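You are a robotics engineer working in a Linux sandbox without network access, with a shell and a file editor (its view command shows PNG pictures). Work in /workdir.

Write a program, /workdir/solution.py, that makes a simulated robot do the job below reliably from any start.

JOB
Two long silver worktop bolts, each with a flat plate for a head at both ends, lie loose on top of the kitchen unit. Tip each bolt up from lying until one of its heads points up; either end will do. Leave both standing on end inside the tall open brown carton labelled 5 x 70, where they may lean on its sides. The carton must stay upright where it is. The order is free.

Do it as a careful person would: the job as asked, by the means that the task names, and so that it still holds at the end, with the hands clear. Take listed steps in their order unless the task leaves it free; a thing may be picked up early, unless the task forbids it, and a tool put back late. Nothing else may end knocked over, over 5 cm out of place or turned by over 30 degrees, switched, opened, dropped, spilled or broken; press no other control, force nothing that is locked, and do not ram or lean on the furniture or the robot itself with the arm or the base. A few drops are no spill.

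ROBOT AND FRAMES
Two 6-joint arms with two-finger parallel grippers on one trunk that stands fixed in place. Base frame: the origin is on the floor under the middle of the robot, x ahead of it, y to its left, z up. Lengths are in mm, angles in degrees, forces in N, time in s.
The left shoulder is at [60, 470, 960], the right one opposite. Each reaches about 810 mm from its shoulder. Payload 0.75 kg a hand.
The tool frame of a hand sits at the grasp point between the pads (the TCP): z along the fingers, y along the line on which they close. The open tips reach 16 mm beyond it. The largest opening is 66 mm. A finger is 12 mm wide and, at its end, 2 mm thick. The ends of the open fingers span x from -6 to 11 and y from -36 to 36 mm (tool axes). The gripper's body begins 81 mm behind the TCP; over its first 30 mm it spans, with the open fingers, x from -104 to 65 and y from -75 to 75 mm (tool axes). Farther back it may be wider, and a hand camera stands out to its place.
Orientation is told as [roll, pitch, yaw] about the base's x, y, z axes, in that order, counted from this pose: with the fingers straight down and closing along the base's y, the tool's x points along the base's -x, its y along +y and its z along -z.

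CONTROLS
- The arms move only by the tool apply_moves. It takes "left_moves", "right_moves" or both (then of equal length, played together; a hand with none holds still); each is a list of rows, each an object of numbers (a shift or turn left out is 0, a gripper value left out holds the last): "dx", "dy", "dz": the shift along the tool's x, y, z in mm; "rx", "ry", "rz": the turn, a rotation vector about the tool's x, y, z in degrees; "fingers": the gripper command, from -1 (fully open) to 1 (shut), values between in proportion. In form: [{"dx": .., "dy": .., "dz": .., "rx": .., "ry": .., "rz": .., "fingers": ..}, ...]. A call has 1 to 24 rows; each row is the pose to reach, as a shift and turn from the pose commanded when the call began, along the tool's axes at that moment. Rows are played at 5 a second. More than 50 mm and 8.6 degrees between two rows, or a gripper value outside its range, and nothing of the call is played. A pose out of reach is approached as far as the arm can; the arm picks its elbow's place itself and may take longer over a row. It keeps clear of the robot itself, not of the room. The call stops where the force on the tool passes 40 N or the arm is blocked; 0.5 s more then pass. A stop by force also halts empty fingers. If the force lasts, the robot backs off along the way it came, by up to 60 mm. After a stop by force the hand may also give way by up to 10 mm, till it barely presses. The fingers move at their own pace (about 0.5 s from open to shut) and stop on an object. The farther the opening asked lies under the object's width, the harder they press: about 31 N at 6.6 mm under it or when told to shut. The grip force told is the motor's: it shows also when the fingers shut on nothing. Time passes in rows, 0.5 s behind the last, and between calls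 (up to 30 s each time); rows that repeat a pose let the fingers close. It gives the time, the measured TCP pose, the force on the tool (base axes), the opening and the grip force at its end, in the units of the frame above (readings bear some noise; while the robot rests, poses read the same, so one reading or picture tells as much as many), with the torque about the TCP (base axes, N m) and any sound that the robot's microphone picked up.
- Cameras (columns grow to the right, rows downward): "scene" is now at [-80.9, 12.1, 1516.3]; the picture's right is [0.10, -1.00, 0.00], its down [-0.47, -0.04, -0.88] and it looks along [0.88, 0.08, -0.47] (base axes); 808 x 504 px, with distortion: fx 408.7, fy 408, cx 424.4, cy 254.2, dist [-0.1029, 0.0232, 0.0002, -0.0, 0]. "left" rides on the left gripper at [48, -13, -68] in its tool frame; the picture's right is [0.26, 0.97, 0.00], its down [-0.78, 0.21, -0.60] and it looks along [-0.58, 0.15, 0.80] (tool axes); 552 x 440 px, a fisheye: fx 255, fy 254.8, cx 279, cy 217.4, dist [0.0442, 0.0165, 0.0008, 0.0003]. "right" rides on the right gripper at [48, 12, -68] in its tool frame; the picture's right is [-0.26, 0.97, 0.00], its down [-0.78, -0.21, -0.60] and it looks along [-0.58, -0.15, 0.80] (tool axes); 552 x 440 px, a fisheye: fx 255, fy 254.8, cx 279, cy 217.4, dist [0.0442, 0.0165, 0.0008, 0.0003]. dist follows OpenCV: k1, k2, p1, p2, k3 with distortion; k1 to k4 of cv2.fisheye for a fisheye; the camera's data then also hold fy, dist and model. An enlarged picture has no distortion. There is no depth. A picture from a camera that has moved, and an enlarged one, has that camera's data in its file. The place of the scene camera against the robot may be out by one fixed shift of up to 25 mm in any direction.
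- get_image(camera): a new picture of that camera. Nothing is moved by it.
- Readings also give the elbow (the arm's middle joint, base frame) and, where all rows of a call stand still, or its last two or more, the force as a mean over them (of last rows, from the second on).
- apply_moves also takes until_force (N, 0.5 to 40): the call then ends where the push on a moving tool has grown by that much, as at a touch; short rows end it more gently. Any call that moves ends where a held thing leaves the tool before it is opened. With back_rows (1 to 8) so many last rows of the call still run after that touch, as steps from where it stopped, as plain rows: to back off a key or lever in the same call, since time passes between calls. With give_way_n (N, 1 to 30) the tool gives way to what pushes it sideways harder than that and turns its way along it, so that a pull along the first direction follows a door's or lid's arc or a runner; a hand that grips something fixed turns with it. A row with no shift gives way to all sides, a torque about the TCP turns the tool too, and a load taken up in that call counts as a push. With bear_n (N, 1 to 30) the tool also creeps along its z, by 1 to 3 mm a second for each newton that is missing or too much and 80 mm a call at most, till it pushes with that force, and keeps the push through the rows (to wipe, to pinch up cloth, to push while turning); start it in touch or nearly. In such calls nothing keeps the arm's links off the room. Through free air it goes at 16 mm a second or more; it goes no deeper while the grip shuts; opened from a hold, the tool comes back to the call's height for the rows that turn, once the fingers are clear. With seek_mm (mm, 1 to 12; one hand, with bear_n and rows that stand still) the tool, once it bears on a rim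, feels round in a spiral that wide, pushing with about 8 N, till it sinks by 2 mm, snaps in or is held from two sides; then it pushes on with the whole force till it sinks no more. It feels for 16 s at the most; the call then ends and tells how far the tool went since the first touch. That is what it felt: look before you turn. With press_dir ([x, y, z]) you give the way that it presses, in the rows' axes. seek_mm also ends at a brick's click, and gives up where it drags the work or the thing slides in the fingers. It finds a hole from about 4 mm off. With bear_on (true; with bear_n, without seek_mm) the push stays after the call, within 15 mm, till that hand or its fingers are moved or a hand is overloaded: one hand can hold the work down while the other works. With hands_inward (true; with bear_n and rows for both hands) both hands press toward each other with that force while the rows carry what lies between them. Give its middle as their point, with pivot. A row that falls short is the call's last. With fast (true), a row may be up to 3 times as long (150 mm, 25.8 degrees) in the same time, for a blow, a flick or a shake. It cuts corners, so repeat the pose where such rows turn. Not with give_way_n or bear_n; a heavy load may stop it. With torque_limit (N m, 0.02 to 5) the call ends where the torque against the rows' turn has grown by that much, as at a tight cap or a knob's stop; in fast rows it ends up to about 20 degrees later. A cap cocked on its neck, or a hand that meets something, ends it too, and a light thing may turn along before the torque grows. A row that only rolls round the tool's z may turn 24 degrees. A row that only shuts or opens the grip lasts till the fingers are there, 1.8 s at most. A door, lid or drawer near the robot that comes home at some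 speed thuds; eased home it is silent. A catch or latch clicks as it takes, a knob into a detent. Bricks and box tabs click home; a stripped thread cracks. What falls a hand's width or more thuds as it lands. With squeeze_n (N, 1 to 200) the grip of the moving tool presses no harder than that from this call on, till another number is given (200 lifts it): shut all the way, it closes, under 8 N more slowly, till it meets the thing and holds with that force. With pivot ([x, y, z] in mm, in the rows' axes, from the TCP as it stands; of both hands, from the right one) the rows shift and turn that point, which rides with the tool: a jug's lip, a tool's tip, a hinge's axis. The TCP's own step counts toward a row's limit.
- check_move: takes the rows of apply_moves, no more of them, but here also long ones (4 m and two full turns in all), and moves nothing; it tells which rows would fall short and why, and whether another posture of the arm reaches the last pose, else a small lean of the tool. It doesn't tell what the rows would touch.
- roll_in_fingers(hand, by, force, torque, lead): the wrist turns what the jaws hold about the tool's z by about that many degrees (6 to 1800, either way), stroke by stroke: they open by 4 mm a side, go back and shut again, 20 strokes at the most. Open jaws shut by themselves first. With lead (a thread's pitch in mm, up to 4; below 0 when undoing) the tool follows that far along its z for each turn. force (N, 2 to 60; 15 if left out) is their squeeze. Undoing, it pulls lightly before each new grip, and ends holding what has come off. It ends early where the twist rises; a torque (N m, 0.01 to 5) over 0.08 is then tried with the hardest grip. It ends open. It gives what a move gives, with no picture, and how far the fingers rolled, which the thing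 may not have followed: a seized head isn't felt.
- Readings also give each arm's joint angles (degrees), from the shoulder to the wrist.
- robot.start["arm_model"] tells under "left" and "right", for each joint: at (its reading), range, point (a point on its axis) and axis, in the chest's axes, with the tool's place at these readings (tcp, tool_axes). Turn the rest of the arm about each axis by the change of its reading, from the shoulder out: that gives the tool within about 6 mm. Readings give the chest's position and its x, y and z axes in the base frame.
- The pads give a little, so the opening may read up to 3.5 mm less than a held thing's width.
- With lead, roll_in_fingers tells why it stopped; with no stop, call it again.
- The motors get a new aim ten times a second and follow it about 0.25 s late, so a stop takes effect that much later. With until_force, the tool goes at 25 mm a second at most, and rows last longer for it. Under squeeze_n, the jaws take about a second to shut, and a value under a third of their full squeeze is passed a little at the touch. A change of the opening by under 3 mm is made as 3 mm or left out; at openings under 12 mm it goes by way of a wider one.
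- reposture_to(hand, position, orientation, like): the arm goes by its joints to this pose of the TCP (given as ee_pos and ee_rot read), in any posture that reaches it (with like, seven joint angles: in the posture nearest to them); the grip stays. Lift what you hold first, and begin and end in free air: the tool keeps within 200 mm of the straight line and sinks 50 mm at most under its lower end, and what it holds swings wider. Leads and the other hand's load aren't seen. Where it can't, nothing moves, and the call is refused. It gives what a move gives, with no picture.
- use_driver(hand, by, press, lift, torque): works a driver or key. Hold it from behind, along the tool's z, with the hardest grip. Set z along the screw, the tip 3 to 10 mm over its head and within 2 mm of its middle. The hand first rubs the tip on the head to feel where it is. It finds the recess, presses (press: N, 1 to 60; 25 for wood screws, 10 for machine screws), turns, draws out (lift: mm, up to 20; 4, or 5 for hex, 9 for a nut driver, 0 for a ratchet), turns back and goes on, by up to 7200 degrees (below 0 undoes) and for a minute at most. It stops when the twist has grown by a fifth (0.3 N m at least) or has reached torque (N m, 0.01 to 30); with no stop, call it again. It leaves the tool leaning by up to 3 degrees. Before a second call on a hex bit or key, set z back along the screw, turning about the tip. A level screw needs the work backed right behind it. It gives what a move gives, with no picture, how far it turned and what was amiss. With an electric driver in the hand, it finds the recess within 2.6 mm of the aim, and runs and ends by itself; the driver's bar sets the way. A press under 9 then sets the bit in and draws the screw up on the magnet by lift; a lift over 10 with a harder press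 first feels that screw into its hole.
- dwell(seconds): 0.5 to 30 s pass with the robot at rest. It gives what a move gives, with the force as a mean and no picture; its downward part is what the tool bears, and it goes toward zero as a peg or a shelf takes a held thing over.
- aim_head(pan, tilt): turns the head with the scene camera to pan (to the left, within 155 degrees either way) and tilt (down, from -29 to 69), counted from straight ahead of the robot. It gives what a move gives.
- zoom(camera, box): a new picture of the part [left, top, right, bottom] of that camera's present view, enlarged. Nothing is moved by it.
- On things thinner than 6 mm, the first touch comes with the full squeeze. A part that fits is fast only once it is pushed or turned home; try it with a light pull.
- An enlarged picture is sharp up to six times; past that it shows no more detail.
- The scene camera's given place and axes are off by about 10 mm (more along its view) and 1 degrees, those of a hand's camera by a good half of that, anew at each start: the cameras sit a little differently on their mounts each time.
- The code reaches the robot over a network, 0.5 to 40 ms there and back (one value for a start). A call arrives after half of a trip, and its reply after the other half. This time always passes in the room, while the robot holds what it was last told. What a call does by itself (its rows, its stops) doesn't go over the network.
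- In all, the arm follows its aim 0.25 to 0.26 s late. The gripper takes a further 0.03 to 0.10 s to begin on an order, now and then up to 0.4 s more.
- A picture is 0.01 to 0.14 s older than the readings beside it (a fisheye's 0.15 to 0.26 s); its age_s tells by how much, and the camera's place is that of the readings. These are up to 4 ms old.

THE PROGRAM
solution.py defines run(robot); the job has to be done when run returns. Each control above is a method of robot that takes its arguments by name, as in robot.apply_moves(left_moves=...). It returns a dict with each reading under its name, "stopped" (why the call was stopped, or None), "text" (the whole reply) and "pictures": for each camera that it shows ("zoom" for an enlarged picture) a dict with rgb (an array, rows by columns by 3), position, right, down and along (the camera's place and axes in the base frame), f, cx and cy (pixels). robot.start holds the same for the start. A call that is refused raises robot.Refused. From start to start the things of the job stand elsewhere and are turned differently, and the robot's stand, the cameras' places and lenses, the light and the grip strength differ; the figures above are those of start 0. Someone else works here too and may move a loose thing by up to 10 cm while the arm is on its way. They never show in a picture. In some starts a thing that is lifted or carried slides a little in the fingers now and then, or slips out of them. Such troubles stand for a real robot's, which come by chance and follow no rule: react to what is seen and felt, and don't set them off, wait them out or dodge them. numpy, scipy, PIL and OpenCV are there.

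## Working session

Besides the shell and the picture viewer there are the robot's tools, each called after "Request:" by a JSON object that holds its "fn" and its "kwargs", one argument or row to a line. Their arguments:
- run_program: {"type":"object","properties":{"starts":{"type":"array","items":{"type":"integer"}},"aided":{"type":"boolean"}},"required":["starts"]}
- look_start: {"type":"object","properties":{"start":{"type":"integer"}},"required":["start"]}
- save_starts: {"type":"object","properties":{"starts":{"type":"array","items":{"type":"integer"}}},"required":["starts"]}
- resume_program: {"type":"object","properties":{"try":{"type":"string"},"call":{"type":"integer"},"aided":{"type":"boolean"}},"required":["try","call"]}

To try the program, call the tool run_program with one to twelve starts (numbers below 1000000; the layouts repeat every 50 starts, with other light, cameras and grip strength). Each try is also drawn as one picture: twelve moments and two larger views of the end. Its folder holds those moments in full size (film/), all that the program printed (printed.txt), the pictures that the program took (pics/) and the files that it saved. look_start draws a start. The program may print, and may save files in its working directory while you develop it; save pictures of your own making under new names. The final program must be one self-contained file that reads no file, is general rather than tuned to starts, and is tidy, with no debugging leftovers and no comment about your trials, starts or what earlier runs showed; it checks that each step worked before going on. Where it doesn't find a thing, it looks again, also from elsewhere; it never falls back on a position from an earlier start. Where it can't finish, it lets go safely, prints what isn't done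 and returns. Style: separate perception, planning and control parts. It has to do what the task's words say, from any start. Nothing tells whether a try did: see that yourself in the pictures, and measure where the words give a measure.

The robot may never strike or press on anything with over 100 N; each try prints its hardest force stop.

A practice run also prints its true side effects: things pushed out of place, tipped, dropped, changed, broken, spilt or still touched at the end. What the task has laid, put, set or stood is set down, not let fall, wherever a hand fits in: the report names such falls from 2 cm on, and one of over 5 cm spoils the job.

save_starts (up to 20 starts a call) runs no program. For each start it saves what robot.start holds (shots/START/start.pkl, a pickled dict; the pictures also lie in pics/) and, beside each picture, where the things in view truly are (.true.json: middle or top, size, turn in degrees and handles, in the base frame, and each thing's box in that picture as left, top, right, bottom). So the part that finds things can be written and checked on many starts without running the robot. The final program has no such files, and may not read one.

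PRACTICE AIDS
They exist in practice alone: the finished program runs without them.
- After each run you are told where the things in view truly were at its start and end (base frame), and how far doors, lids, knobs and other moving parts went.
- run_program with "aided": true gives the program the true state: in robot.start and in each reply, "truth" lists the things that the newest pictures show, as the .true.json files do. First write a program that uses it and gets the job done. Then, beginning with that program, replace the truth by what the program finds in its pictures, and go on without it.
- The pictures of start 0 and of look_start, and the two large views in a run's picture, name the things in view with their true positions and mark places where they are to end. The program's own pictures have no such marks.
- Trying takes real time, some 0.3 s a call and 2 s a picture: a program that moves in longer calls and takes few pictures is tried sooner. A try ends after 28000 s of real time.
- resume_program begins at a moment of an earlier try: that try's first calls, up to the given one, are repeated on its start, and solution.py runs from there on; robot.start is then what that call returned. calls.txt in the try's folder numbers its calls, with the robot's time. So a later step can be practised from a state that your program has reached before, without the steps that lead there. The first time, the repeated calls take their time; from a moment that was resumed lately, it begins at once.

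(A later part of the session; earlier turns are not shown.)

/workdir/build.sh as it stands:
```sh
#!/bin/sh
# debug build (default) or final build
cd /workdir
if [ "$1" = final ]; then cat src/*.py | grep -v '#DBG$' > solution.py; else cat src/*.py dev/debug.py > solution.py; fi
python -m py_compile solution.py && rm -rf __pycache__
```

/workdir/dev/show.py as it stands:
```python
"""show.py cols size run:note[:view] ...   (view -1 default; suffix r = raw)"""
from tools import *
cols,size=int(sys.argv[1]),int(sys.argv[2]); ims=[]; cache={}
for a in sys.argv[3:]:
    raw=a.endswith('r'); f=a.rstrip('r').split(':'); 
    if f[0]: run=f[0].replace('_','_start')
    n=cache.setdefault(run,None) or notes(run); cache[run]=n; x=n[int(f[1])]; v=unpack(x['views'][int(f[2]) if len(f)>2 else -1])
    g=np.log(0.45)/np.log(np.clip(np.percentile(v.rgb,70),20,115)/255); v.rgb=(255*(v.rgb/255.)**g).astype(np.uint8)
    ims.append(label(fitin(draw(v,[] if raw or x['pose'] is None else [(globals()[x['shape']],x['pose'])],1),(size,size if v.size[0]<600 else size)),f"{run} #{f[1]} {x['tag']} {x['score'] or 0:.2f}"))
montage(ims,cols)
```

```bash
sleep 420; cat /tmp/t10a.txt /tmp/t10b.txt | grep -v mount | sed 's/ foot.*//' | cut -c1-150; grep -c "NO \|no clear" /tmp/t10a.txt /tmp/t10b.txt
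```

```text
0 [490.  13.] 133
     l-1 -0.45 (2.5s) lift[-17.  25.] h77>81 out25 r37 lean25 own -0.09 oth -inf
     r-1 -1.24 (23.2s) lift[22.  0.] h76>80 out25 r83 lean25 own -inf oth -1.24 HAND -0.81 [0.0, -50.0, 270.0] roll76 (0.4s)~
1 [ 394. -149.] -75
     r+1 -0.06 (3.8s) lift[-4.  0.] h82>82 out28 r71 lean25 own -0.06 oth -1.38
     l+1 -0.47 (26.3s) lift[7. 0.] h87>87 out25 r58 lean25 own -0.47 oth -1.19
2 [ 371. -193.] -65
     r-1 -0.06 (2.9s) lift[-8.  0.] h86>86 out27 r38 lean25 own -0.06 oth -1.45
     l+1 -1.30 (29.5s) lift[8. 0.] h83>85 out28 r73 lean25 own -1.62 oth -1.30 HAND -0.23 [0.0, 50.0, 90.0] roll52 (0.3s)~
3 [374.  52.] 159
     l-1 -0.06 (3.5s) lift[ 0. 12.] h53>86 out24 r33 lean25 own -0.06 oth -inf
     r-1 -2.07 (24.0s) lift[0. 0.] h47>86 out23 r95 lean25 own -inf oth -1.66 HAND -0.64 [-45.0, -100.0, 90.0] roll52 (0.5s)~
4 [430. -33.] -69
     r-1 -0.06 (3.7s) lift[  0. -12.] h104>100 out27 r35 lean25 own -0.06 oth -1.34
     l+1 -0.32 (22.8s) lift[10.  0.] h90>90 out25 r69 lean25 own -0.32 oth -1.33
5 [ 435. -134.] -127
     r-1 -0.16 (4.0s) lift[-6.  0.] h74>84 out27 r51 lean25 own -0.16 oth -1.38
     l-1 -0.99 (28.7s) lift[4. 0.] h98>98 out28 r76 lean20 own -0.84 oth -1.35
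6 [400. -70.] 115
     l-1 -0.15 (3.6s) lift[13. -0.] h91>91 out29 r38 lean25 own -0.15 oth -1.41
     r-1 -1.17 (16.8s) lift[4. 0.] h103>99 out27 r35 lean25 own -1.82 oth -1.17 HAND -0.30 [0.0, 150.0, 90.0] roll52 (0.4s)~~
7 [478.  -1.] 87
     r-1 -0.24 (3.2s) lift[18.  0.] h102>102 out28 r57 lean25 own -0.24 oth -1.33
     l+1 -0.36 (17.1s) lift[-18.   0.] h102>102 out28 r47 lean25 own -0.36 oth -1.55
8 [412.  22.] -90
     l+1 -0.07 (6.5s) lift[-15.   0.] h79>79 out27 r42 lean25 own -0.07 oth -1.10
     r+1 -0.21 (49.2s) lift[0. 0.] h127>94 out21 r99 lean25 own -0.21 oth -1.08
9 [ 440. -104.] -111
     r+1 -0.16 (3.5s) lift[0. 0.] h125>93 out27 r39 lean25 own -0.16 oth -1.24
     l+1 -1.26 (27.0s) lift[ 0. -0.] h129>94 out21 r85 lean25 own -0.90 oth -1.17
15 [370.  13.] -61
     r-1 -0.06 (3.0s) lift[-26.   0.] h89>89 out16 r103 lean25 own -0.06 oth -1.15
     l+1 -0.55 (30.3s) lift[ 8. 25.] h69>88 out25 r42 lean25 own -0.55 oth -1.16
16 [441.  49.] -90
     l+1 -0.06 (6.0s) lift[14.  0.] h75>80 out26 r133 lean25 own -0.06 oth -1.15
     r-1 -0.27 (24.6s) lift[0. 0.] h118>93 out23 r42 lean25 own -0.27 oth -1.14
17 [ 373. -196.] 179
     r-1 -0.82 (2.9s) lift[0. 0.] h94>94 out20 r105 lean25 own -0.82 oth -1.44
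     l+1 -2.04 (22.8s) lift[ 3. 12.] h121>121 out44 r31 lean20 own -1.01 oth -2.01
18 [431.  29.] 157
     l+1 -0.06 (5.3s) lift[19.  0.] h79>79 out27 r116 lean25 own -0.06 oth -inf
     r+1 -1.77 (20.4s) lift[-6.  0.] h51>86 out25 r56 lean25 own -inf oth -1.47 HAND -0.72 [0.0, -50.0, 270.0] roll76 (0.4s)~
19 [435.  51.] -40
     r+1 -0.15 (4.0s) lift[-21.   0.] h97>97 out22 r59 lean25 own -0.15 oth -1.23
     l+1 -0.34 (27.3s) lift[ 9. 25.] h56>87 out27 r37 lean25 own -0.34 oth -1.60
20 [445. -40.] -103
     r-1 -0.12 (6.4s) lift[24.  0.] h111>98 out24 r50 lean25 own -0.12 oth -1.15
     l-1 -0.23 (47.6s) lift[ 0. -0.] h63>87 out26 r113 lean25 own -0.23 oth -1.15
21 [427. -43.] -154
     r-1 -0.40 (4.0s) lift[ 0. -0.] h70>88 out27 r75 lean25 own -0.40 oth -1.15
     l-1 -0.55 (24.3s) lift[ 0. 12.] h126>94 out20 r34 lean25 own -0.19 oth -1.65
22 [399.  24.] -4
     r+1 -0.24 (4.1s) lift[  0. -12.] h59>87 out21 r38 lean25 own -0.09 oth -2.24
     l-1 -1.37 (30.8s) lift[0. 0.] h74>88 out28 r52 lean25 own -1.37 oth -1.54
23 [382.  -7.] -121
     l+1 -0.06 (4.0s) lift[25.  0.] h84>84 out21 r38 lean25 own -0.06 oth -1.18
     r-1 -0.32 (30.2s) lift[-24.   0.] h85>85 out20 r75 lean25 own -0.32 oth -1.36
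24 [ 394. -179.] 30
     r+1 -0.06 (3.9s) lift[  0. -12.] h114>92 out26 r36 lean25 own -0.06 oth -inf
     l-1 -1.46 (20.9s) lift[11. -0.] h112>92 out28 r76 lean25 own -inf oth -1.26 HAND -0.25 [0.0, 50.0, 90.0] roll52 (0.2s)~
/tmp/t10a.txt:0
/tmp/t10b.txt:0
```

```bash
cd /workdir && sleep 100; cat /tmp/t10a.txt /tmp/t10b.txt | grep -v mount | sed 's/ foot.*//' | cut -c1-100 | grep -A2 "^1[0-4] \|^2[5-9] "; ./build.sh
```

```text
10 [385.   8.] 44
     r+1 -0.06 (3.2s) lift[6. 0.] h125>93 out25 r35 lean25 own -0.06 oth -inf
     l-1 -1.12 (19.9s) lift[ 0. -0.] h59>87 out24 r32 lean25 own -inf oth -1.12 HAND -0.60 [-45.0, -
11 [ 393. -229.] 143
     r+1 -1.39 (3.4s) lift[  6. -12.] h94>94 out25 r41 lean25 own -1.39 oth -inf
     l+1 -3.50 (19.6s) lift[0. 0.] h74>88 out26 r75 lean15 own -2.18 oth -4.11
12 [434.  39.] 34
     r+1 -0.15 (3.5s) lift[0. 0.] h71>88 out25 r97 lean25 own -0.15 oth -inf
     l+1 -1.20 (17.0s) lift[0. 0.] h115>92 out28 r47 lean25 own -inf oth -1.20 HAND -0.53 [-45.0, -1
--
25 [384.   6.] -25
     r+1 -0.06 (4.4s) lift[28.  0.] h93>93 out18 r69 lean25 own -0.06 oth -1.45
     l+1 -0.71 (66.3s) lift[-6.  0.] h37>85 out25 r38 lean25 own -0.69 oth -1.44
```

Request:
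{"fn": "run_program", "kwargs": {
  "starts": [175,153,159,168,158,161,167,169,171,172,177,179],
  "aided": true
}}

```text
start 175: the program ran to its end; ended at 290 s after 167 calls; force stops 0; side effects: none; picture: runs/026_start175/film.png
truly, at the start (base frame, mm): worktop bolt middle [340.0, -184.0, 953.0], turned -87.0 degrees; open box of five by seventy screws middle [386.0, 10.0, 1047.0], turned -25.0 degrees; worktop bolt middle [379.0, 166.0, 953.0], turned 37.0 degrees; brass screw middle [370.0, -317.0, 949.0], turned -90.0 degrees; hob unit top drawer middle [467.0, 642.0, 817.0], slid to 0.0 (shut 0.0, open 400.0)
truly, at the end (base frame, mm): worktop bolt middle [397.0, -14.0, 1021.0], turned -92.0 degrees; open box of five by seventy screws middle [387.0, 11.0, 1047.0], turned -26.0 degrees; worktop bolt middle [364.0, 16.0, 1020.0], turned -149.0 degrees; brass screw middle [370.0, -317.0, 949.0], turned -90.0 degrees; hob unit top drawer middle [467.0, 642.0, 817.0], slid to 0.0 (shut 0.0, open 400.0)
truly, parts that move: hob unit top drawer slides from 0 (shut) to 400 (open) mm: 0 at the start, 0 to 0 on the way, 0 at the end; east base cupboard right door turns from 0 (shut) to 100 (open) degrees: 0 at the start, 0 to 0 on the way, 0 at the end
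t290 Both bolts stand in the carton.

start 153: the program ran to its end; ended at 433 s after 236 calls; force stops 0; side effects: none; picture: runs/026_start153/film.png
truly, at the start (base frame, mm): worktop bolt middle [377.0, -164.0, 953.0], turned 47.0 degrees; open box of five by seventy screws middle [373.0, 48.0, 1047.0], turned 159.0 degrees; worktop bolt middle [367.0, 189.0, 954.0], turned -127.0 degrees; brass screw middle [370.0, -316.0, 949.0], turned -90.0 degrees
truly, at the end (base frame, mm): worktop bolt middle [390.0, -161.0, 953.0], turned 52.0 degrees; open box of five by seventy screws middle [373.0, 48.0, 1047.0], turned 159.0 degrees; worktop bolt middle [391.0, 54.0, 1021.0], turned -148.0 degrees; brass screw middle [370.0, -316.0, 949.0], turned -90.0 degrees
truly, parts that move: east base cupboard left door turns from 0 (shut) to 100 (open) degrees: 0 at the start, 0 to 0 on the way, 0 at the end; east base cupboard right door turns from 0 (shut) to 100 (open) degrees: 0 at the start, 0 to 0 on the way, 0 at the end
t29 Setback: the bolt is not where it was.
t199 Setback: the bolt has slid in the fingers.
t220 Setback: the bolt is not where it was.
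t238 Setback: the bolt is not where it was.
t256 Setback: the bolt is not where it was.
t288 Setback: the bolt had to be laid down again.
t347 Setback: the bolt has slid in the fingers.
t365 Setback: the bolt is not where it was.
t383 Setback: the bolt is not where it was.
t402 Setback: the bolt is not where it was.
t433 Not done: 1 of 2 bolts stand in the carton.

start 159: the program ran to its end; ended at 329 s after 207 calls; force stops 0; side effects: worktop bolt was dropped, not set down; worktop bolt was dropped, not set down; picture: runs/026_start159/film.png
truly, at the start (base frame, mm): worktop bolt middle [425.0, -268.0, 953.0], turned -55.0 degrees; open box of five by seventy screws middle [444.0, -105.0, 1047.0], turned -111.0 degrees; worktop bolt middle [436.0, 107.0, 953.0], turned 129.0 degrees; brass screw middle [420.0, -371.0, 949.0], turned -90.0 degrees; hob unit top drawer middle [517.0, 592.0, 817.0], slid to 0.0 (shut 0.0, open 400.0)
truly, at the end (base frame, mm): worktop bolt middle [627.0, -195.0, 568.0], turned -82.0 degrees; open box of five by seventy screws middle [444.0, -105.0, 1047.0], turned -111.0 degrees; worktop bolt middle [596.0, -92.0, 575.0], turned -158.0 degrees; brass screw middle [420.0, -371.0, 949.0], turned -90.0 degrees; hob unit top drawer middle [517.0, 592.0, 817.0], slid to 0.0 (shut 0.0, open 400.0)
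truly, parts that move: hob unit top drawer slides from 0 (shut) to 400 (open) mm: 0 at the start, 0 to 0 on the way, 0 at the end; east base cupboard right door turns from 0 (shut) to 100 (open) degrees: 0 at the start, 0 to 0 on the way, 0 at the end
t150 Setback: the carton is not to be seen from above.
t251 Setback: the bolt has slid in the fingers.
t322 Setback: the carton is not to be seen from above.
t329 Both bolts stand in the carton.

start 168: the program ran to its end; ended at 313 s after 196 calls; force stops 0; side effects: none; picture: runs/026_start168/film.png
truly, at the start (base frame, mm): worktop bolt middle [435.0, -144.0, 953.0], turned -129.0 degrees; open box of five by seventy screws middle [429.0, 25.0, 1047.0], turned 157.0 degrees; worktop bolt middle [404.0, 271.0, 953.0], turned 79.0 degrees; brass screw middle [420.0, -299.0, 949.0], turned -90.0 degrees
truly, at the end (base frame, mm): worktop bolt middle [455.0, 33.0, 1025.0], turned -110.0 degrees; open box of five by seventy screws middle [430.0, 25.0, 1047.0], turned 157.0 degrees; worktop bolt middle [421.0, 44.0, 1021.0], turned 134.0 degrees; brass screw middle [420.0, -299.0, 949.0], turned -90.0 degrees
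truly, parts that move: east base cupboard left door turns from 0 (shut) to 100 (open) degrees: 0 at the start, 0 to 0 on the way, 0 at the end; east base cupboard right door turns from 0 (shut) to 100 (open) degrees: 0 at the start, 0 to 0 on the way, 0 at the end
t313 Both bolts stand in the carton.

start 158: the program ran to its end; ended at 280 s after 165 calls; force stops 0; side effects: none; picture: runs/026_start158/film.png
truly, at the start (base frame, mm): worktop bolt middle [432.0, -193.0, 953.0], turned -53.0 degrees; open box of five by seventy screws middle [416.0, 22.0, 1047.0], turned -90.0 degrees; worktop bolt middle [445.0, 184.0, 953.0], turned 79.0 degrees; brass screw middle [420.0, -401.0, 949.0], turned -90.0 degrees
truly, at the end (base frame, mm): worktop bolt middle [406.0, 1.0, 1021.0], turned -140.0 degrees; open box of five by seventy screws middle [416.0, 22.0, 1047.0], turned -90.0 degrees; worktop bolt middle [408.0, 43.0, 1021.0], turned 147.0 degrees; brass screw middle [420.0, -401.0, 949.0], turned -90.0 degrees
truly, parts that move: east base cupboard left door turns from 0 (shut) to 100 (open) degrees: 0 at the start, 0 to 0 on the way, 0 at the end; east base cupboard right door turns from 0 (shut) to 100 (open) degrees: 0 at the start, 0 to 0 on the way, 0 at the end
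t280 Both bolts stand in the carton.

start 161: the program ran to its end; ended at 307 s after 184 calls; force stops 0; side effects: none; picture: runs/026_start161/film.png
truly, at the start (base frame, mm): worktop bolt middle [380.0, -382.0, 953.0], turned -86.0 degrees; open box of five by seventy screws middle [391.0, -232.0, 1047.0], turned 143.0 degrees; worktop bolt middle [401.0, -24.0, 953.0], turned 74.0 degrees; brass screw middle [370.0, -515.0, 949.0], turned -90.0 degrees; hob unit top drawer middle [467.0, 642.0, 817.0], slid to 0.0 (shut 0.0, open 400.0)
truly, at the end (base frame, mm): worktop bolt middle [378.0, -211.0, 1021.0], turned 96.0 degrees; open box of five by seventy screws middle [391.0, -232.0, 1047.0], turned 143.0 degrees; worktop bolt middle [412.0, -234.0, 1020.0], turned -12.0 degrees; brass screw middle [370.0, -515.0, 949.0], turned -90.0 degrees; hob unit top drawer middle [467.0, 642.0, 817.0], slid to 0.0 (shut 0.0, open 400.0)
truly, parts that move: hob unit top drawer slides from 0 (shut) to 400 (open) mm: 0 at the start, 0 to 0 on the way, 0 at the end; east base cupboard right door turns from 0 (shut) to 100 (open) degrees: 0 at the start, 0 to 0 on the way, 0 at the end; east base cupboard left door turns from 0 (shut) to 100 (open) degrees: 0 at the start, 0 to 0 on the way, 0 at the end
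t160 Setback: the bolt is not where it was.
t307 Both bolts stand in the carton.

start 167: the program ran to its end; ended at 292 s after 193 calls; force stops 0; side effects: none; picture: runs/026_start167/film.png
truly, at the start (base frame, mm): worktop bolt middle [369.0, -414.0, 953.0], turned 94.0 degrees; open box of five by seventy screws middle [373.0, -200.0, 1047.0], turned 179.0 degrees; worktop bolt middle [363.0, -72.0, 954.0], turned 121.0 degrees; brass screw middle [370.0, -552.0, 949.0], turned -90.0 degrees; hob unit top drawer middle [467.0, 592.0, 817.0], slid to 0.0 (shut 0.0, open 400.0)
truly, at the end (base frame, mm): worktop bolt middle [354.0, -193.0, 1021.0], turned -52.0 degrees; open box of five by seventy screws middle [373.0, -200.0, 1047.0], turned 179.0 degrees; worktop bolt middle [376.0, -191.0, 1020.0], turned 135.0 degrees; brass screw middle [370.0, -552.0, 949.0], turned -90.0 degrees; hob unit top drawer middle [467.0, 592.0, 817.0], slid to 0.0 (shut 0.0, open 400.0)
truly, parts that move: hob unit top drawer slides from 0 (shut) to 400 (open) mm: 0 at the start, 0 to 0 on the way, 0 at the end; east base cupboard right door turns from 0 (shut) to 100 (open) degrees: 0 at the start, 0 to 0 on the way, 0 at the end; east base cupboard left door turns from 0 (shut) to 100 (open) degrees: 0 at the start, 0 to 0 on the way, 0 at the end
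t50 Setback: the bolt has slid in the fingers.
t196 Setback: the bolt has slid in the fingers.
t292 Both bolts stand in the carton.

start 169: the program ran to its end; ended at 268 s after 167 calls; force stops 0; side effects: none; picture: runs/026_start169/film.png
truly, at the start (base frame, mm): worktop bolt middle [460.0, -139.0, 953.0], turned -83.0 degrees; open box of five by seventy screws middle [438.0, 54.0, 1047.0], turned -40.0 degrees; worktop bolt middle [422.0, 199.0, 953.0], turned 56.0 degrees; brass screw middle [420.0, -271.0, 949.0], turned -90.0 degrees
truly, at the end (base frame, mm): worktop bolt middle [444.0, 31.0, 1021.0], turned -109.0 degrees; open box of five by seventy screws middle [438.0, 54.0, 1047.0], turned -39.0 degrees; worktop bolt middle [413.0, 63.0, 1021.0], turned -156.0 degrees; brass screw middle [420.0, -271.0, 949.0], turned -90.0 degrees
truly, parts that move: east base cupboard right door turns from 0 (shut) to 100 (open) degrees: 0 at the start, 0 to 0 on the way, 0 at the end
t268 Both bolts stand in the carton.

start 171: the program ran to its end; ended at 276 s after 165 calls; force stops 0; side effects: none; picture: runs/026_start171/film.png
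truly, at the start (base frame, mm): worktop bolt middle [446.0, -239.0, 953.0], turned 70.0 degrees; open box of five by seventy screws middle [429.0, -47.0, 1047.0], turned -154.0 degrees; worktop bolt middle [435.0, 97.0, 953.0], turned -54.0 degrees; brass screw middle [420.0, -456.0, 949.0], turned -90.0 degrees; hob unit top drawer middle [517.0, 592.0, 817.0], slid to 0.0 (shut 0.0, open 400.0)
truly, at the end (base frame, mm): worktop bolt middle [403.0, -49.0, 1021.0], turned -28.0 degrees; open box of five by seventy screws middle [429.0, -47.0, 1047.0], turned -154.0 degrees; worktop bolt middle [440.0, -25.0, 1021.0], turned -85.0 degrees; brass screw middle [420.0, -456.0, 949.0], turned -90.0 degrees; hob unit top drawer middle [517.0, 592.0, 817.0], slid to 0.0 (shut 0.0, open 400.0)
truly, parts that move: hob unit top drawer slides from 0 (shut) to 400 (open) mm: 0 at the start, 0 to 0 on the way, 0 at the end; east base cupboard right door turns from 0 (shut) to 100 (open) degrees: 0 at the start, 0 to 0 on the way, 0 at the end
t276 Both bolts stand in the carton.

start 172: the program ran to its end; ended at 300 s after 196 calls; force stops 0; side effects: none; picture: runs/026_start172/film.png
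truly, at the start (base frame, mm): worktop bolt middle [393.0, -107.0, 953.0], turned -121.0 degrees; open box of five by seventy screws middle [399.0, 28.0, 1047.0], turned -4.0 degrees; worktop bolt middle [378.0, 183.0, 953.0], turned -106.0 degrees; brass screw middle [370.0, -322.0, 949.0], turned -90.0 degrees
truly, at the end (base frame, mm): worktop bolt middle [416.0, 13.0, 1021.0], turned -63.0 degrees; open box of five by seventy screws middle [399.0, 28.0, 1047.0], turned -3.0 degrees; worktop bolt middle [377.0, 22.0, 1021.0], turned 57.0 degrees; brass screw middle [370.0, -322.0, 949.0], turned -90.0 degrees
truly, parts that move: east base cupboard right door turns from 0 (shut) to 100 (open) degrees: 0 at the start, 0 to 0 on the way, 0 at the end; east base cupboard left door turns from 0 (shut) to 100 (open) degrees: 0 at the start, 0 to 0 on the way, 0 at the end
t300 Both bolts stand in the carton.

start 177: the program ran to its end; ended at 277 s after 176 calls; force stops 0; side effects: none; picture: runs/026_start177/film.png
truly, at the start (base frame, mm): worktop bolt middle [452.0, -351.0, 953.0], turned -97.0 degrees; open box of five by seventy screws middle [442.0, -183.0, 1047.0], turned -154.0 degrees; worktop bolt middle [412.0, 37.0, 953.0], turned -60.0 degrees; brass screw middle [420.0, -529.0, 949.0], turned -90.0 degrees; hob unit top drawer middle [517.0, 642.0, 817.0], slid to 0.0 (shut 0.0, open 400.0)
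truly, at the end (base frame, mm): worktop bolt middle [460.0, -165.0, 1021.0], turned 82.0 degrees; open box of five by seventy screws middle [442.0, -183.0, 1047.0], turned -154.0 degrees; worktop bolt middle [416.0, -175.0, 1021.0], turned -32.0 degrees; brass screw middle [420.0, -529.0, 949.0], turned -90.0 degrees; hob unit top drawer middle [517.0, 642.0, 817.0], slid to 0.0 (shut 0.0, open 400.0)
truly, parts that move: hob unit top drawer slides from 0 (shut) to 400 (open) mm: 0 at the start, 0 to 0 on the way, 0 at the end; east base cupboard right door turns from 0 (shut) to 100 (open) degrees: 0 at the start, 0 to 0 on the way, 0 at the end; east base cupboard left door turns from 0 (shut) to 100 (open) degrees: 0 at the start, 0 to 0 on the way, 0 at the end
t31 Setback: the bolt is not where it was.
t277 Both bolts stand in the carton.

start 179: the program ran to its end; ended at 273 s after 176 calls; force stops 0; side effects: none; picture: runs/026_start179/film.png
truly, at the start (base frame, mm): worktop bolt middle [383.0, -322.0, 953.0], turned -132.0 degrees; open box of five by seventy screws middle [371.0, -152.0, 1047.0], turned 97.0 degrees; worktop bolt middle [369.0, -8.0, 953.0], turned -65.0 degrees; brass screw middle [370.0, -523.0, 949.0], turned -90.0 degrees; hob unit top drawer middle [467.0, 592.0, 817.0], slid to 0.0 (shut 0.0, open 400.0)
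truly, at the end (base frame, mm): worktop bolt middle [387.0, -177.0, 1021.0], turned -37.0 degrees; open box of five by seventy screws middle [371.0, -152.0, 1047.0], turned 97.0 degrees; worktop bolt middle [380.0, -131.0, 1021.0], turned -112.0 degrees; brass screw middle [370.0, -523.0, 949.0], turned -90.0 degrees; hob unit top drawer middle [467.0, 592.0, 817.0], slid to 0.0 (shut 0.0, open 400.0)
truly, parts that move: hob unit top drawer slides from 0 (shut) to 400 (open) mm: 0 at the start, 0 to 0 on the way, 0 at the end; east base cupboard right door turns from 0 (shut) to 100 (open) degrees: 0 at the start, 0 to 0 on the way, 0 at the end; east base cupboard left door turns from 0 (shut) to 100 (open) degrees: 0 at the start, 0 to 0 on the way, 0 at the end
t135 Setback: DEBUG count fell short
t273 Both bolts stand in the carton.
```

```bash
cd /workdir; cut -c1-140 runs/026_start159/log.txt
```

```text
mount 0.73 [-10.1   1.7   9.6]
mount 0.77 [-2.4 -2.6  2.5]
#0 c5 t5 carton 0.69 n140 
#1 c7 t8 carton 0.63 n140 
#2 c11 t13 lying 0.72 n180 
#3 c15 t17 lying 0.75 n173 
pick right 1 -0.15 [0. 0. 0.]
#4 c18 t24 before hand 0.66 n328 [-25.1  27.2  19.3  -1.6  -3.8  -3.8]
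#5 c20 t27 still lying 0.76 n173 
#6 c23 t30 before hand 0.63 n210 [-1.1  3.4 -0.8  1.  -0.2 -0.6]
#7 c27 t34 before hand 0.65 n216 [ 0.4  0.1 -0.8  0.5  0.3  0. ]
#8 c31 t38 before hand 0.67 n200 [ 0.2  0.2 -0.1 -0.   0.7 -0.2]
pinch miss: out, up, aside [-1.  -1.3 -0. ] 
opening 5.0
#9 c35 t44 in hand 0.78 n162 [ 1.2  0.1 -0.  -0.1  0.1  0.1]
held [-1.  -0.1 -1.8 -0.2 -0.9  0.2]
deliver right -0.21 -inf
#10 c39 t53 in hand 0.69 n148 [ 0.3 -0.1  0.2  2.1  0.1  0.9]
held [-0.7 -0.4 -1.6  2.  -1.   0.1]
#11 c47 t60 register 0.61 n140 
#12 c47 t60 register 0.37 n112 
#13 c47 t60 register 0.71 n140 
   shown [49, 150]
#14 c47 t60 stereo 0.62 n182 [20.5 -8.4 -1.8  5.7  1.4 -2.1]
   vs truth: centre [-50.1 237.9  -8. ] tilt 76.6 102
slide [ 1.1  0.2 -0.4]
placing -0.21 sight 0.73 side 260.0 foot [[-15.9   4.    4.5]] up [ -7.4 -10.7 134.4]
#15 c54 t74 in hand 0.73 n150 [-0.1 -0.7  0.5  0.9  0.  -0. ]
held [-0.7 -0.1 -1.4  1.   0.1  0.1]
#16 c60 t81 register 0.62 n140 
#17 c60 t81 register 0.35 n113 
#18 c60 t81 register 0.70 n140 
   shown [99, 103]
#19 c60 t81 stereo 0.53 n246 [-5.5  5.6  2.9 -2.   0.9 -0.1]
   vs truth: centre [-41.7  44.5  -3.5] tilt 83.6 96
   foot miss [-7.6  2.3  2. ]
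#20 c66 t89 in hand 0.72 n150 [-0.1 -0.7  0.6  1.   0.   0. ]
held [-0.7 -0.2 -1.4  1.2  0.1  0.1]
#21 c72 t96 register 0.60 n140 
#22 c72 t96 register 0.35 n109 
#23 c72 t96 register 0.70 n140 
   shown [101, 104]
#24 c72 t96 stereo 0.59 n221 [-2.8  1.8  1.5  0.3 -0.8 -0.2]
   vs truth: centre [-51.2  52.6  -2.6] tilt 81.0 99
   foot miss [-2.8  1.5  0.4]
#25 c77 t103 in hand 0.73 n150 [-0.1 -0.7  0.5  1.2  0.   0.1]
held [-0.7 -0.2 -1.5  1.3  0.1  0.1]
#26 c83 t110 register 0.61 n140 
#27 c83 t110 register 0.36 n112 
#28 c83 t110 register 0.69 n140 
   shown [103, 105]
#29 c83 t110 stereo 0.63 n211 [ 1.6  0.4 -1.1 -0.1  0.  -0.3]
   vs truth: centre [-59.5  56.9  -3.5] tilt 81.6 98
   foot miss [ 1.1 -0.9 -0.7]
#30 c90 t121 register 0.58 n140 
#31 c90 t121 register 0.30 n113 
#32 c90 t121 register 0.67 n140 
   shown [68, 66]
#33 c90 t121 stereo 0.70 n130 [ 7.1 -0.1  0.7  0.3  0.1 -0. ]
   vs truth: centre [-75.8  35.6  -4.2] tilt 81.2 99
   foot miss [ 9.   0.4 -3.3]
#34 c97 t134 register 0.55 n140 
#35 c97 t134 register 0.30 n101 
#36 c97 t134 register 0.61 n133 
   shown [0, 0]
#37 c97 t134 stereo 0.00 n0 [0. 0. 0. 0. 0. 0.]
   foot miss [ 1.3 -0.5 -0.7]
   foot miss [ 1.3 -0.5 -0.7]
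   foot miss [ 1.3 -0.5 -0.7]
lookout right -1.15
#38 c103 t150 peek 0.26 n41 [ 12.8 -28.8  -9.2  -3.   -1.7   1.3]
Setback: the carton is not to be seen from above.
#39 c106 t157 carton again 0.67 n140 [ 2.4 -0.5  3.8 -0.1 -2.5 -0. ]
#40 c108 t159 lying 0.73 n180 
pick left 1 -1.68 [-0. -0. -9.]
#41 c111 t173 before hand 0.59 n352 [ 6.   2.2 -7.1  2.2  3.5 -1.5]
#42 c113 t175 still lying 0.73 n180 
#43 c116 t177 before hand 0.63 n224 [ 1.7 -1.7 -0.4  0.4 -0.4 -0.1]
#44 c120 t181 before hand 0.64 n214 [-0.2 -1.2  0.6  0.3 -0.2  0.1]
#45 c124 t185 before hand 0.66 n190 [ 0.6 -1.2 -0.4 -0.   0.4 -0.1]
pinch miss: out, up, aside [ 1.2 -0.8 -0.6] 
opening 5.0
#46 c128 t192 in hand 0.73 n175 [ 1.8 11.   0.6 -3.9 -0.   7.8]
held [ 3.8 -0.3 -1.2 -0.7 -0.3 -0.4]
deliver left -inf -1.32
#47 c134 t203 in hand 0.63 n171 [ 0.7  0.6 -1.4 -1.3 -0.   0.1]
held [ 3.9  0.2 -2.8 -1.8 -0.3  0.2]
#48 c138 t214 before hand 0.71 n294 [10.2 12.7 -8.6 -0.3  4.7  0.6]
#49 c141 t218 before hand 0.78 n178 [ 0.6 -9.7 -3.3  0.8  0.3 -0.9]
#50 c147 t224 before hand 0.80 n174 [ 0.  -1.3 -0.8  0.1  0.2 -0. ]
#51 c151 t228 before hand 0.75 n166 [-1.2 -1.3  2.   0.6 -0.6  0.2]
pinch miss: out, up, aside [-0.2 -1.   3.3] 
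opening 5.0
#52 c157 t238 in hand 0.80 n144 [2.3 1.1 0.3 0.6 0.  0.1]
held [-0.6  0.4 -1.8 -1.  -0.4 -0.3]
deliver right -0.27 -inf
#53 c161 t251 in hand 0.76 n139 [  4.8   0.5 -14.4 -20.   13.3  -6.2]
held [ 2.  -4.1  0.6 19.8 12.9  2.4]
Setback: the bolt has slid in the fingers.
#54 c163 t254 carton again 0.67 n140 [ 0.1 -0.   0.5 -0.1 -2.8 -0. ]
deliver right -0.49 -inf
#55 c166 t257 in hand 0.81 n139 [ 0.1 -0.1 -0.1  2.7  0.   0.4]
held [ 2.  -3.4  0.7 17.1 12.9  2. ]
#56 c172 t264 register 0.63 n140 
#57 c172 t264 register 0.37 n113 
#58 c172 t264 register 0.70 n140 
   shown [85, 151]
#59 c172 t264 stereo 0.60 n241 [-2.3  0.9 14.   4.3  4.  -2.3]
   vs truth: centre [-48.7 197.6  -4.7] tilt 77.0 101
slide [ 1.   0.9 -0.5]
placing -0.52 sight 0.73 side 270.0 foot [[0.  0.9 7.5]] up [  0.   -6.5 134.8]
#60 c178 t276 in hand 0.76 n141 [ 0.4 -1.1 -1.  -1.2  0.1 -1.3]
held [ 1.7 -3.7 -0.3 20.6 12.1  2.1]
#61 c184 t283 register 0.62 n140 
#62 c184 t283 register 0.35 n112 
#63 c184 t283 register 0.70 n140 
   shown [99, 105]
#64 c184 t283 stereo 0.59 n218 [-1.8  3.   1.6 -0.2  0.3 -0.3]
   vs truth: centre [-65.9  24.6  -3.3] tilt 81.8 96
   foot miss [-2.4  1.4  0.5]
#65 c191 t294 register 0.58 n140 
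#66 c191 t294 register 0.32 n113 
#67 c191 t294 register 0.67 n140 
   shown [59, 59]
#68 c191 t294 stereo 0.73 n128 [ 0.1  2.5  1.4  0.  -0.3 -0.1]
   vs truth: centre [-74.6   5.3  -3.1] tilt 81.6 96
   foot miss [ 0.9  2.2 -0.3]
#69 c198 t306 register 0.54 n140 
#70 c198 t306 register 0.32 n106 
#71 c198 t306 register 0.62 n137 
   shown [0]
#72 c198 t306 stereo 0.00 n0 [0. 0. 0. 0. 0. 0.]
   foot miss [-0.1 -1.2  2.3]
   foot miss [-0.1 -1.2  2.3]
   foot miss [-0.1 -1.2  2.3]
lookout right -1.17
#73 c204 t322 peek 0.26 n42 [ 11.4 -28.7 -12.7  -2.6  -1.3   1.1]
Setback: the carton is not to be seen from above.
#74 c207 t329 carton again 0.66 n140 [ 0.1 -0.2 -0.3 -0.1 -2.8 -0. ]
Both bolts stand in the carton.
```

View /workdir/runs/026_start159/film.png

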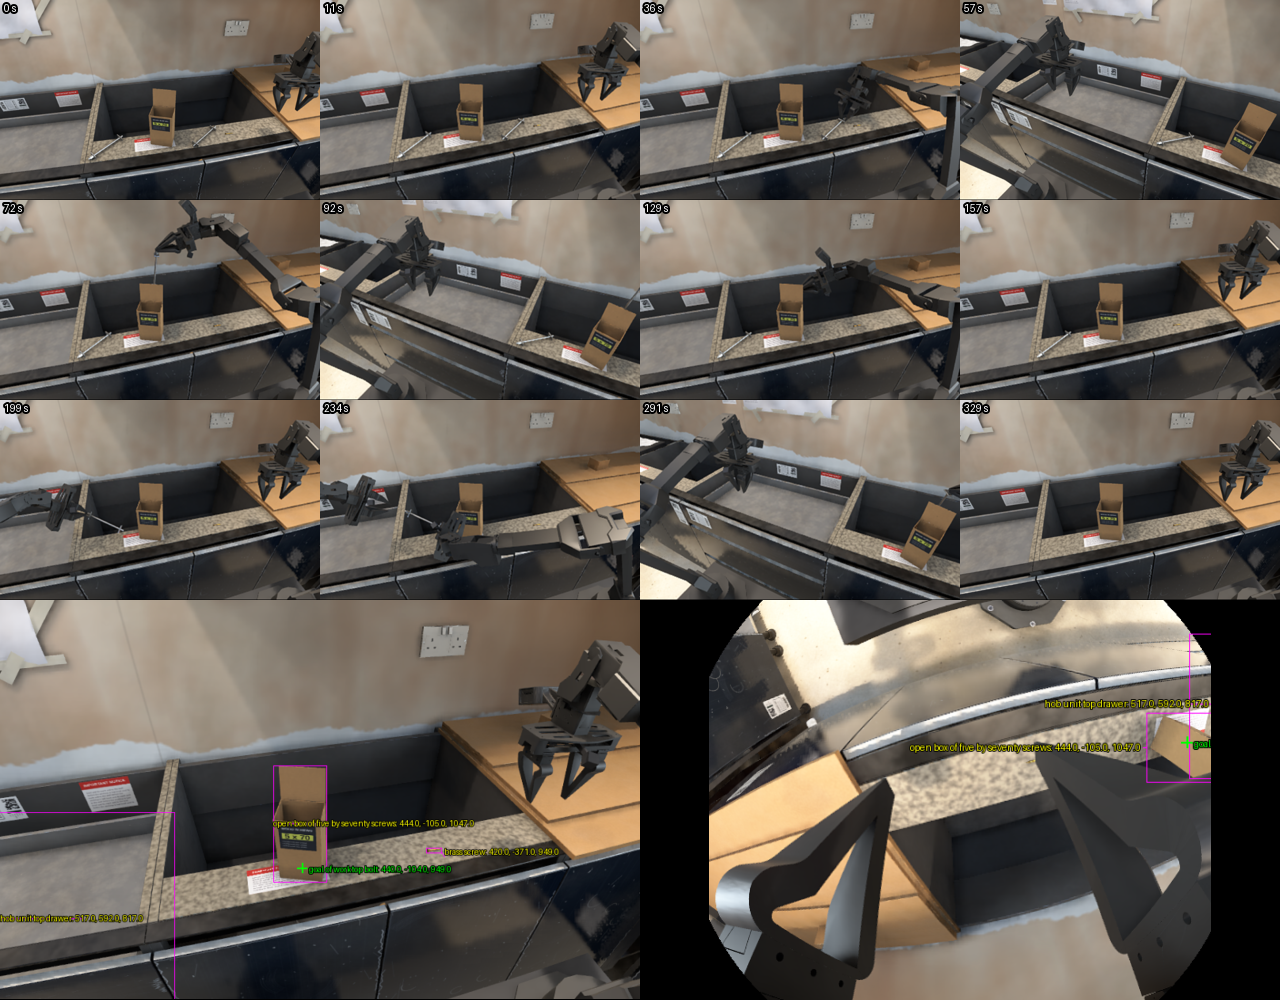

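```bash
cd /workdir/dev && python show.py 4 450 026_159:0 :1 :11 :12 :13 :38:0 :39 :1r; grep -h "^#[01] .* carton " ../runs/0[12]*/log.txt | awk '{print $1,$5}' | sort | uniq -c | awk '{printf "%s:%s(%s) ", $2,$3,$1}'; sed -n 1,191p ../src/b_shapes.py
```

```text
#0:0.69(1) #0:0.73(1) #0:0.76(4) #0:0.78(4) #0:0.79(4) #0:0.80(3) #0:0.81(18) #0:0.82(16) #0:0.83(13) #0:0.84(18) #0:0.85(12) #0:0.86(14) #0:0.87(10) #0:0.88(1) #0:0.89(1) #1:0.63(1) #1:0.77(1) #1:0.78(1) #1:0.79(4) #1:0.80(2) #1:0.81(4) #1:0.82(9) #1:0.83(17) #1:0.84(12) #1:0.85(23) #1:0.86(15) #1:0.87(17) #1:0.88(10) #1:0.89(3) #1:0.90(1) 

# ======================================================================================
# The shapes of the things and of the robot
# ======================================================================================

def box_corners(low, high):
    return grid(*zip(low, high))


def box_edges(corners):
    return [(corners[i], corners[i | bit]) for bit in (1, 2, 4) for i in range(8) if not i & bit]


def ring(x, radius, sides):
    """The corners of a regular polygon round the x axis."""
    angle = np.arange(sides) * 2 * np.pi / sides
    return np.c_[np.full(sides, x), radius * np.cos(angle), radius * np.sin(angle)]


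def loop(corners):
    return list(zip(corners, np.roll(corners, -1, 0)))


def along_edges(edges, spacing):
    """Evenly spread points on straight edges, and the edges' directions there."""
    points, tangents = [np.zeros((0, 3))], [np.zeros((0, 3))]
    for a, b in edges:
        count = max(1, round(np.linalg.norm(b - a) / spacing))
        points.append(a + np.outer((np.arange(count) + 0.5) / count, b - a))
        tangents.append(np.tile(unit(b - a), (count, 1)))
    return np.vstack(points), np.vstack(tangents)


class Shape:
    """A thing made of convex solids, with the edges that it shows in a picture.

    Rods are round parts on the x axis, (from, to, radius); their outline depends on the eye.
    """

    def __init__(self, solids, edges=(), rods=(), spacing=4.0):
        self.solids, self.rods, self.spacing = solids, rods, spacing
        self.corners = np.vstack(solids)
        self.length = np.ptp(self.corners, axis=0).max()
        self.planes = [np.unique(ConvexHull(s).equations.round(6), axis=0) for s in solids]
        self.points, self.tangents = along_edges(edges, spacing)
        cores = along_edges([(a * X, b * X) for a, b, _ in rods], spacing)[0]
        self.wire = np.unique(np.vstack([self.points, cores]).round(1), axis=0)

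    def distance(self, points):
        """About how far points (own frame) lie outside the solids."""
        flat = points.reshape(-1, 3).T.astype(np.float32)
        each = [(planes[:, :3] @ flat + planes[:, 3:]).max(0)
                for planes in map(np.float32, self.planes)]
        return np.min(each, 0).reshape(points.shape[:-1])

    def hides(self, points, eye, grow=-0.15):
        """Which points (own frame) the solids, grown by so much, hide from the eye."""
        hidden = np.zeros(points.shape[:-1], bool)
        for planes in self.planes:
            outside = points @ planes[:, :3].T + planes[:, 3] - grow
            rate = (eye - points) @ planes[:, :3].T
            share = -outside / np.where(np.abs(rate) < 1e-9, 1e-9, rate)
            enter = np.where(rate <= -1e-9, share, 0).max(-1)
            leave = np.where(rate > -1e-9, share, 1).min(-1)
            hidden |= np.maximum(enter, 0) < leave
        return hidden

    def outline(self, eye):
        """The edge points that the eye (own frame) sees, and the edges' directions."""
        aside = unit(np.cross(X, eye))
        sides = [(a * X + s * r * aside, b * X + s * r * aside)
                 for a, b, r in self.rods for s in (-1, 1)]
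        points, tangents = along_edges(sides, 2 * self.spacing)
        points, tangents = np.vstack([self.points, points]), np.vstack([self.tangents, tangents])
        seen = ~self.hides(points, eye)
        return points[seen], tangents[seen]


# The bolt's frame: x along the rod toward the nut, y along the plates' long sides.
BOLTS = 2
BOLT_HALF = 75.0
ROD_RADIUS = 3.0
PLATE_X = {1: 55.0, -1: -62.0}
PLATE_HALF = np.array([1.5, 14.7, 7.6])
NUT_END, NUT_RADIUS = 69.0, 5.77
LEDGE_HEIGHT = 22.0     # of a standing bolt's lower plate, at the most
STUB = 64.5             # from here on, at both ends, the rod is free for the fingers

# The carton's frame: z up from the middle of its foot, the label toward -y, the flap at +y.
CARTON_HALF = np.array([40.0, 30.0])
CARTON_HEIGHT = 140.0
CARD = 1.5
FLAP_TOP = np.array([38.0, 205.0])
LABEL = (-32.0, 32.0, 78.5, 134.2)


def stub_middle(end):
    return end * (STUB + BOLT_HALF) / 2 * X


def bolt_shape():
    plates = [box_corners(x * X - PLATE_HALF, x * X + PLATE_HALF) for x in PLATE_X.values()]
    nut = [ring(x, NUT_RADIUS, 6) for x in (PLATE_X[1] + PLATE_HALF[0], NUT_END)]
    ends = [ring(x, ROD_RADIUS, 8) for x in (-BOLT_HALF, BOLT_HALF)]
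    rims = box_edges(plates[0]) + box_edges(plates[1])
    short = [(a, b) for a, b in rims if a[0] != b[0]]     # counted thrice: they fix the width
    edges = rims + 2 * short + list(zip(*nut)) + loop(nut[1]) + loop(ends[0]) + loop(ends[1])
    return Shape(plates + [np.vstack(nut), np.vstack(ends)], edges,
                 [(-BOLT_HALF, BOLT_HALF, ROD_RADIUS)], 3.0)


def ledges_shape():
    """A bolt with its plates drawn out toward -x, so that an overlap tells how far to go aside."""
    blocks = [box_corners((x - 20) * X - PLATE_HALF, x * X + PLATE_HALF) for x in PLATE_X.values()]
    return Shape(blocks + BOLT.solids[-1:], box_edges(blocks[0]) + box_edges(blocks[1]), BOLT.rods)


def plate_shape():
    corners = box_corners(-PLATE_HALF, PLATE_HALF)
    return Shape([corners], box_edges(corners), spacing=1.5)


def mouth_shape():
    """The carton's rim, in a frame of its own at the middle of the mouth."""
    rims = [np.array([[-w, -d, 0], [w, -d, 0], [w, d, 0], [-w, d, 0]])
            for w, d in (CARTON_HALF, CARTON_HALF - CARD)]
    return Shape([np.vstack([rims[0], rims[0] - 0.1 * Z])], loop(rims[0]) + loop(rims[1]))


def flap_shape():
    (w, d), h, t = CARTON_HALF, CARTON_HEIGHT, CARD
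    corners = np.array([[x, y - back, z] for x in (-w, w) for back in (t, 0)
                        for y, z in ((d + t, h), FLAP_TOP)])
    return Shape([corners], box_edges(corners), spacing=7.0)


def carton_shape():
    (w, d), h, t = CARTON_HALF, CARTON_HEIGHT, CARD
    flap = flap_shape().corners
    walls = [box_corners(low, high) for low, high in (
        ([-w, -d, 0], [w, t - d, h]), ([-w, d - t, 0], [w, d, h]), ([-w, -d, 0], [t - w, d, h]),
        ([w - t, -d, 0], [w, d, h]), ([-w, -d, 0], [w, d, t]))]
    left, right, low, high = LABEL
    label = np.array([[left, -d, low], [right, -d, low], [right, -d, high], [left, -d, high]])
    mouth = np.array([[t - w, t - d, h], [w - t, t - d, h], [w - t, d - t, h], [t - w, d - t, h]])
    outside = box_edges(box_corners([-w, -d, 0], [w, d, h]))
    edges = ([(a, b) for a, b in outside if min(a @ (Y + Z), b @ (Y + Z)) < d + h] + loop(mouth)
             + loop(label) + [(a, b) for a, b in box_edges(flap) if max(a[2], b[2]) > h])
    return Shape(walls + [flap], edges, spacing=7.0)


# Cross sections of a finger in the tool frame: z, then the span in x and outward from the pad.
FINGER = ((16, -2, 8, 0, 1.75), (-20, -14.3, 15, 3.3, 17.8), (-39, -22, 26, 5, 26),
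          (-52, -29, 30, 6, 27), (-75, -22, 22, 6, 27))


def finger_corners(opening, sections=FINGER):
    return [np.array([[x, side * (opening / 2 + y), z] for z, x0, x1, y0, y1 in sections
                      for x in (x0, x1) for y in (y0, y1)], float) for side in (-1, 1)]


def fingertips_shape(opening):
    """The straight ends of both fingers, which the hand's own camera sees."""
    tips = finger_corners(opening, FINGER[:2])
    edges = [(a, b) for tip in tips for a, b in box_edges(tip) if max(a[2], b[2]) > 0]
    return Shape(tips, edges, spacing=2.0)


def hand_shape(opening):
    """The gripper in its tool frame: fingers, rail, camera, the mount opposite, and wrist."""
    parts = [box_corners(low, high) for low, high in (
        ([-20, -75, -112], [32, 75, -75]), ([30, -26, -95], [65, 26, -68]),
        ([-104, -25, -145], [-45, 25, -81]), ([-45, -32, -225], [30, 32, -112]))]
    solids = finger_corners(opening) + parts
    return Shape(solids, [edge for part in parts for edge in box_edges(part)], spacing=30.0)


def forearm_shape():
    """The forearm, with z along it from the elbow and y along the wrist's pitch axis."""
    parts = [box_corners([-28, -42, -105], [28, 42, 20]),
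             box_corners([-22, -22, -300], [22, 22, -105])]
    return Shape(parts, [edge for part in parts for edge in box_edges(part)], spacing=30.0)


FULL_OPENING = 66.0
GRIP_OPENING = 22.0     # passes over a stub and meets the face of its plate
BOLT, PLATE = bolt_shape(), plate_shape()
LEDGES = ledges_shape()
CARTON, MOUTH, FLAP = carton_shape(), mouth_shape(), flap_shape()
HAND, OPEN_HAND, FOREARM = hand_shape(GRIP_OPENING), hand_shape(FULL_OPENING), forearm_shape()
```

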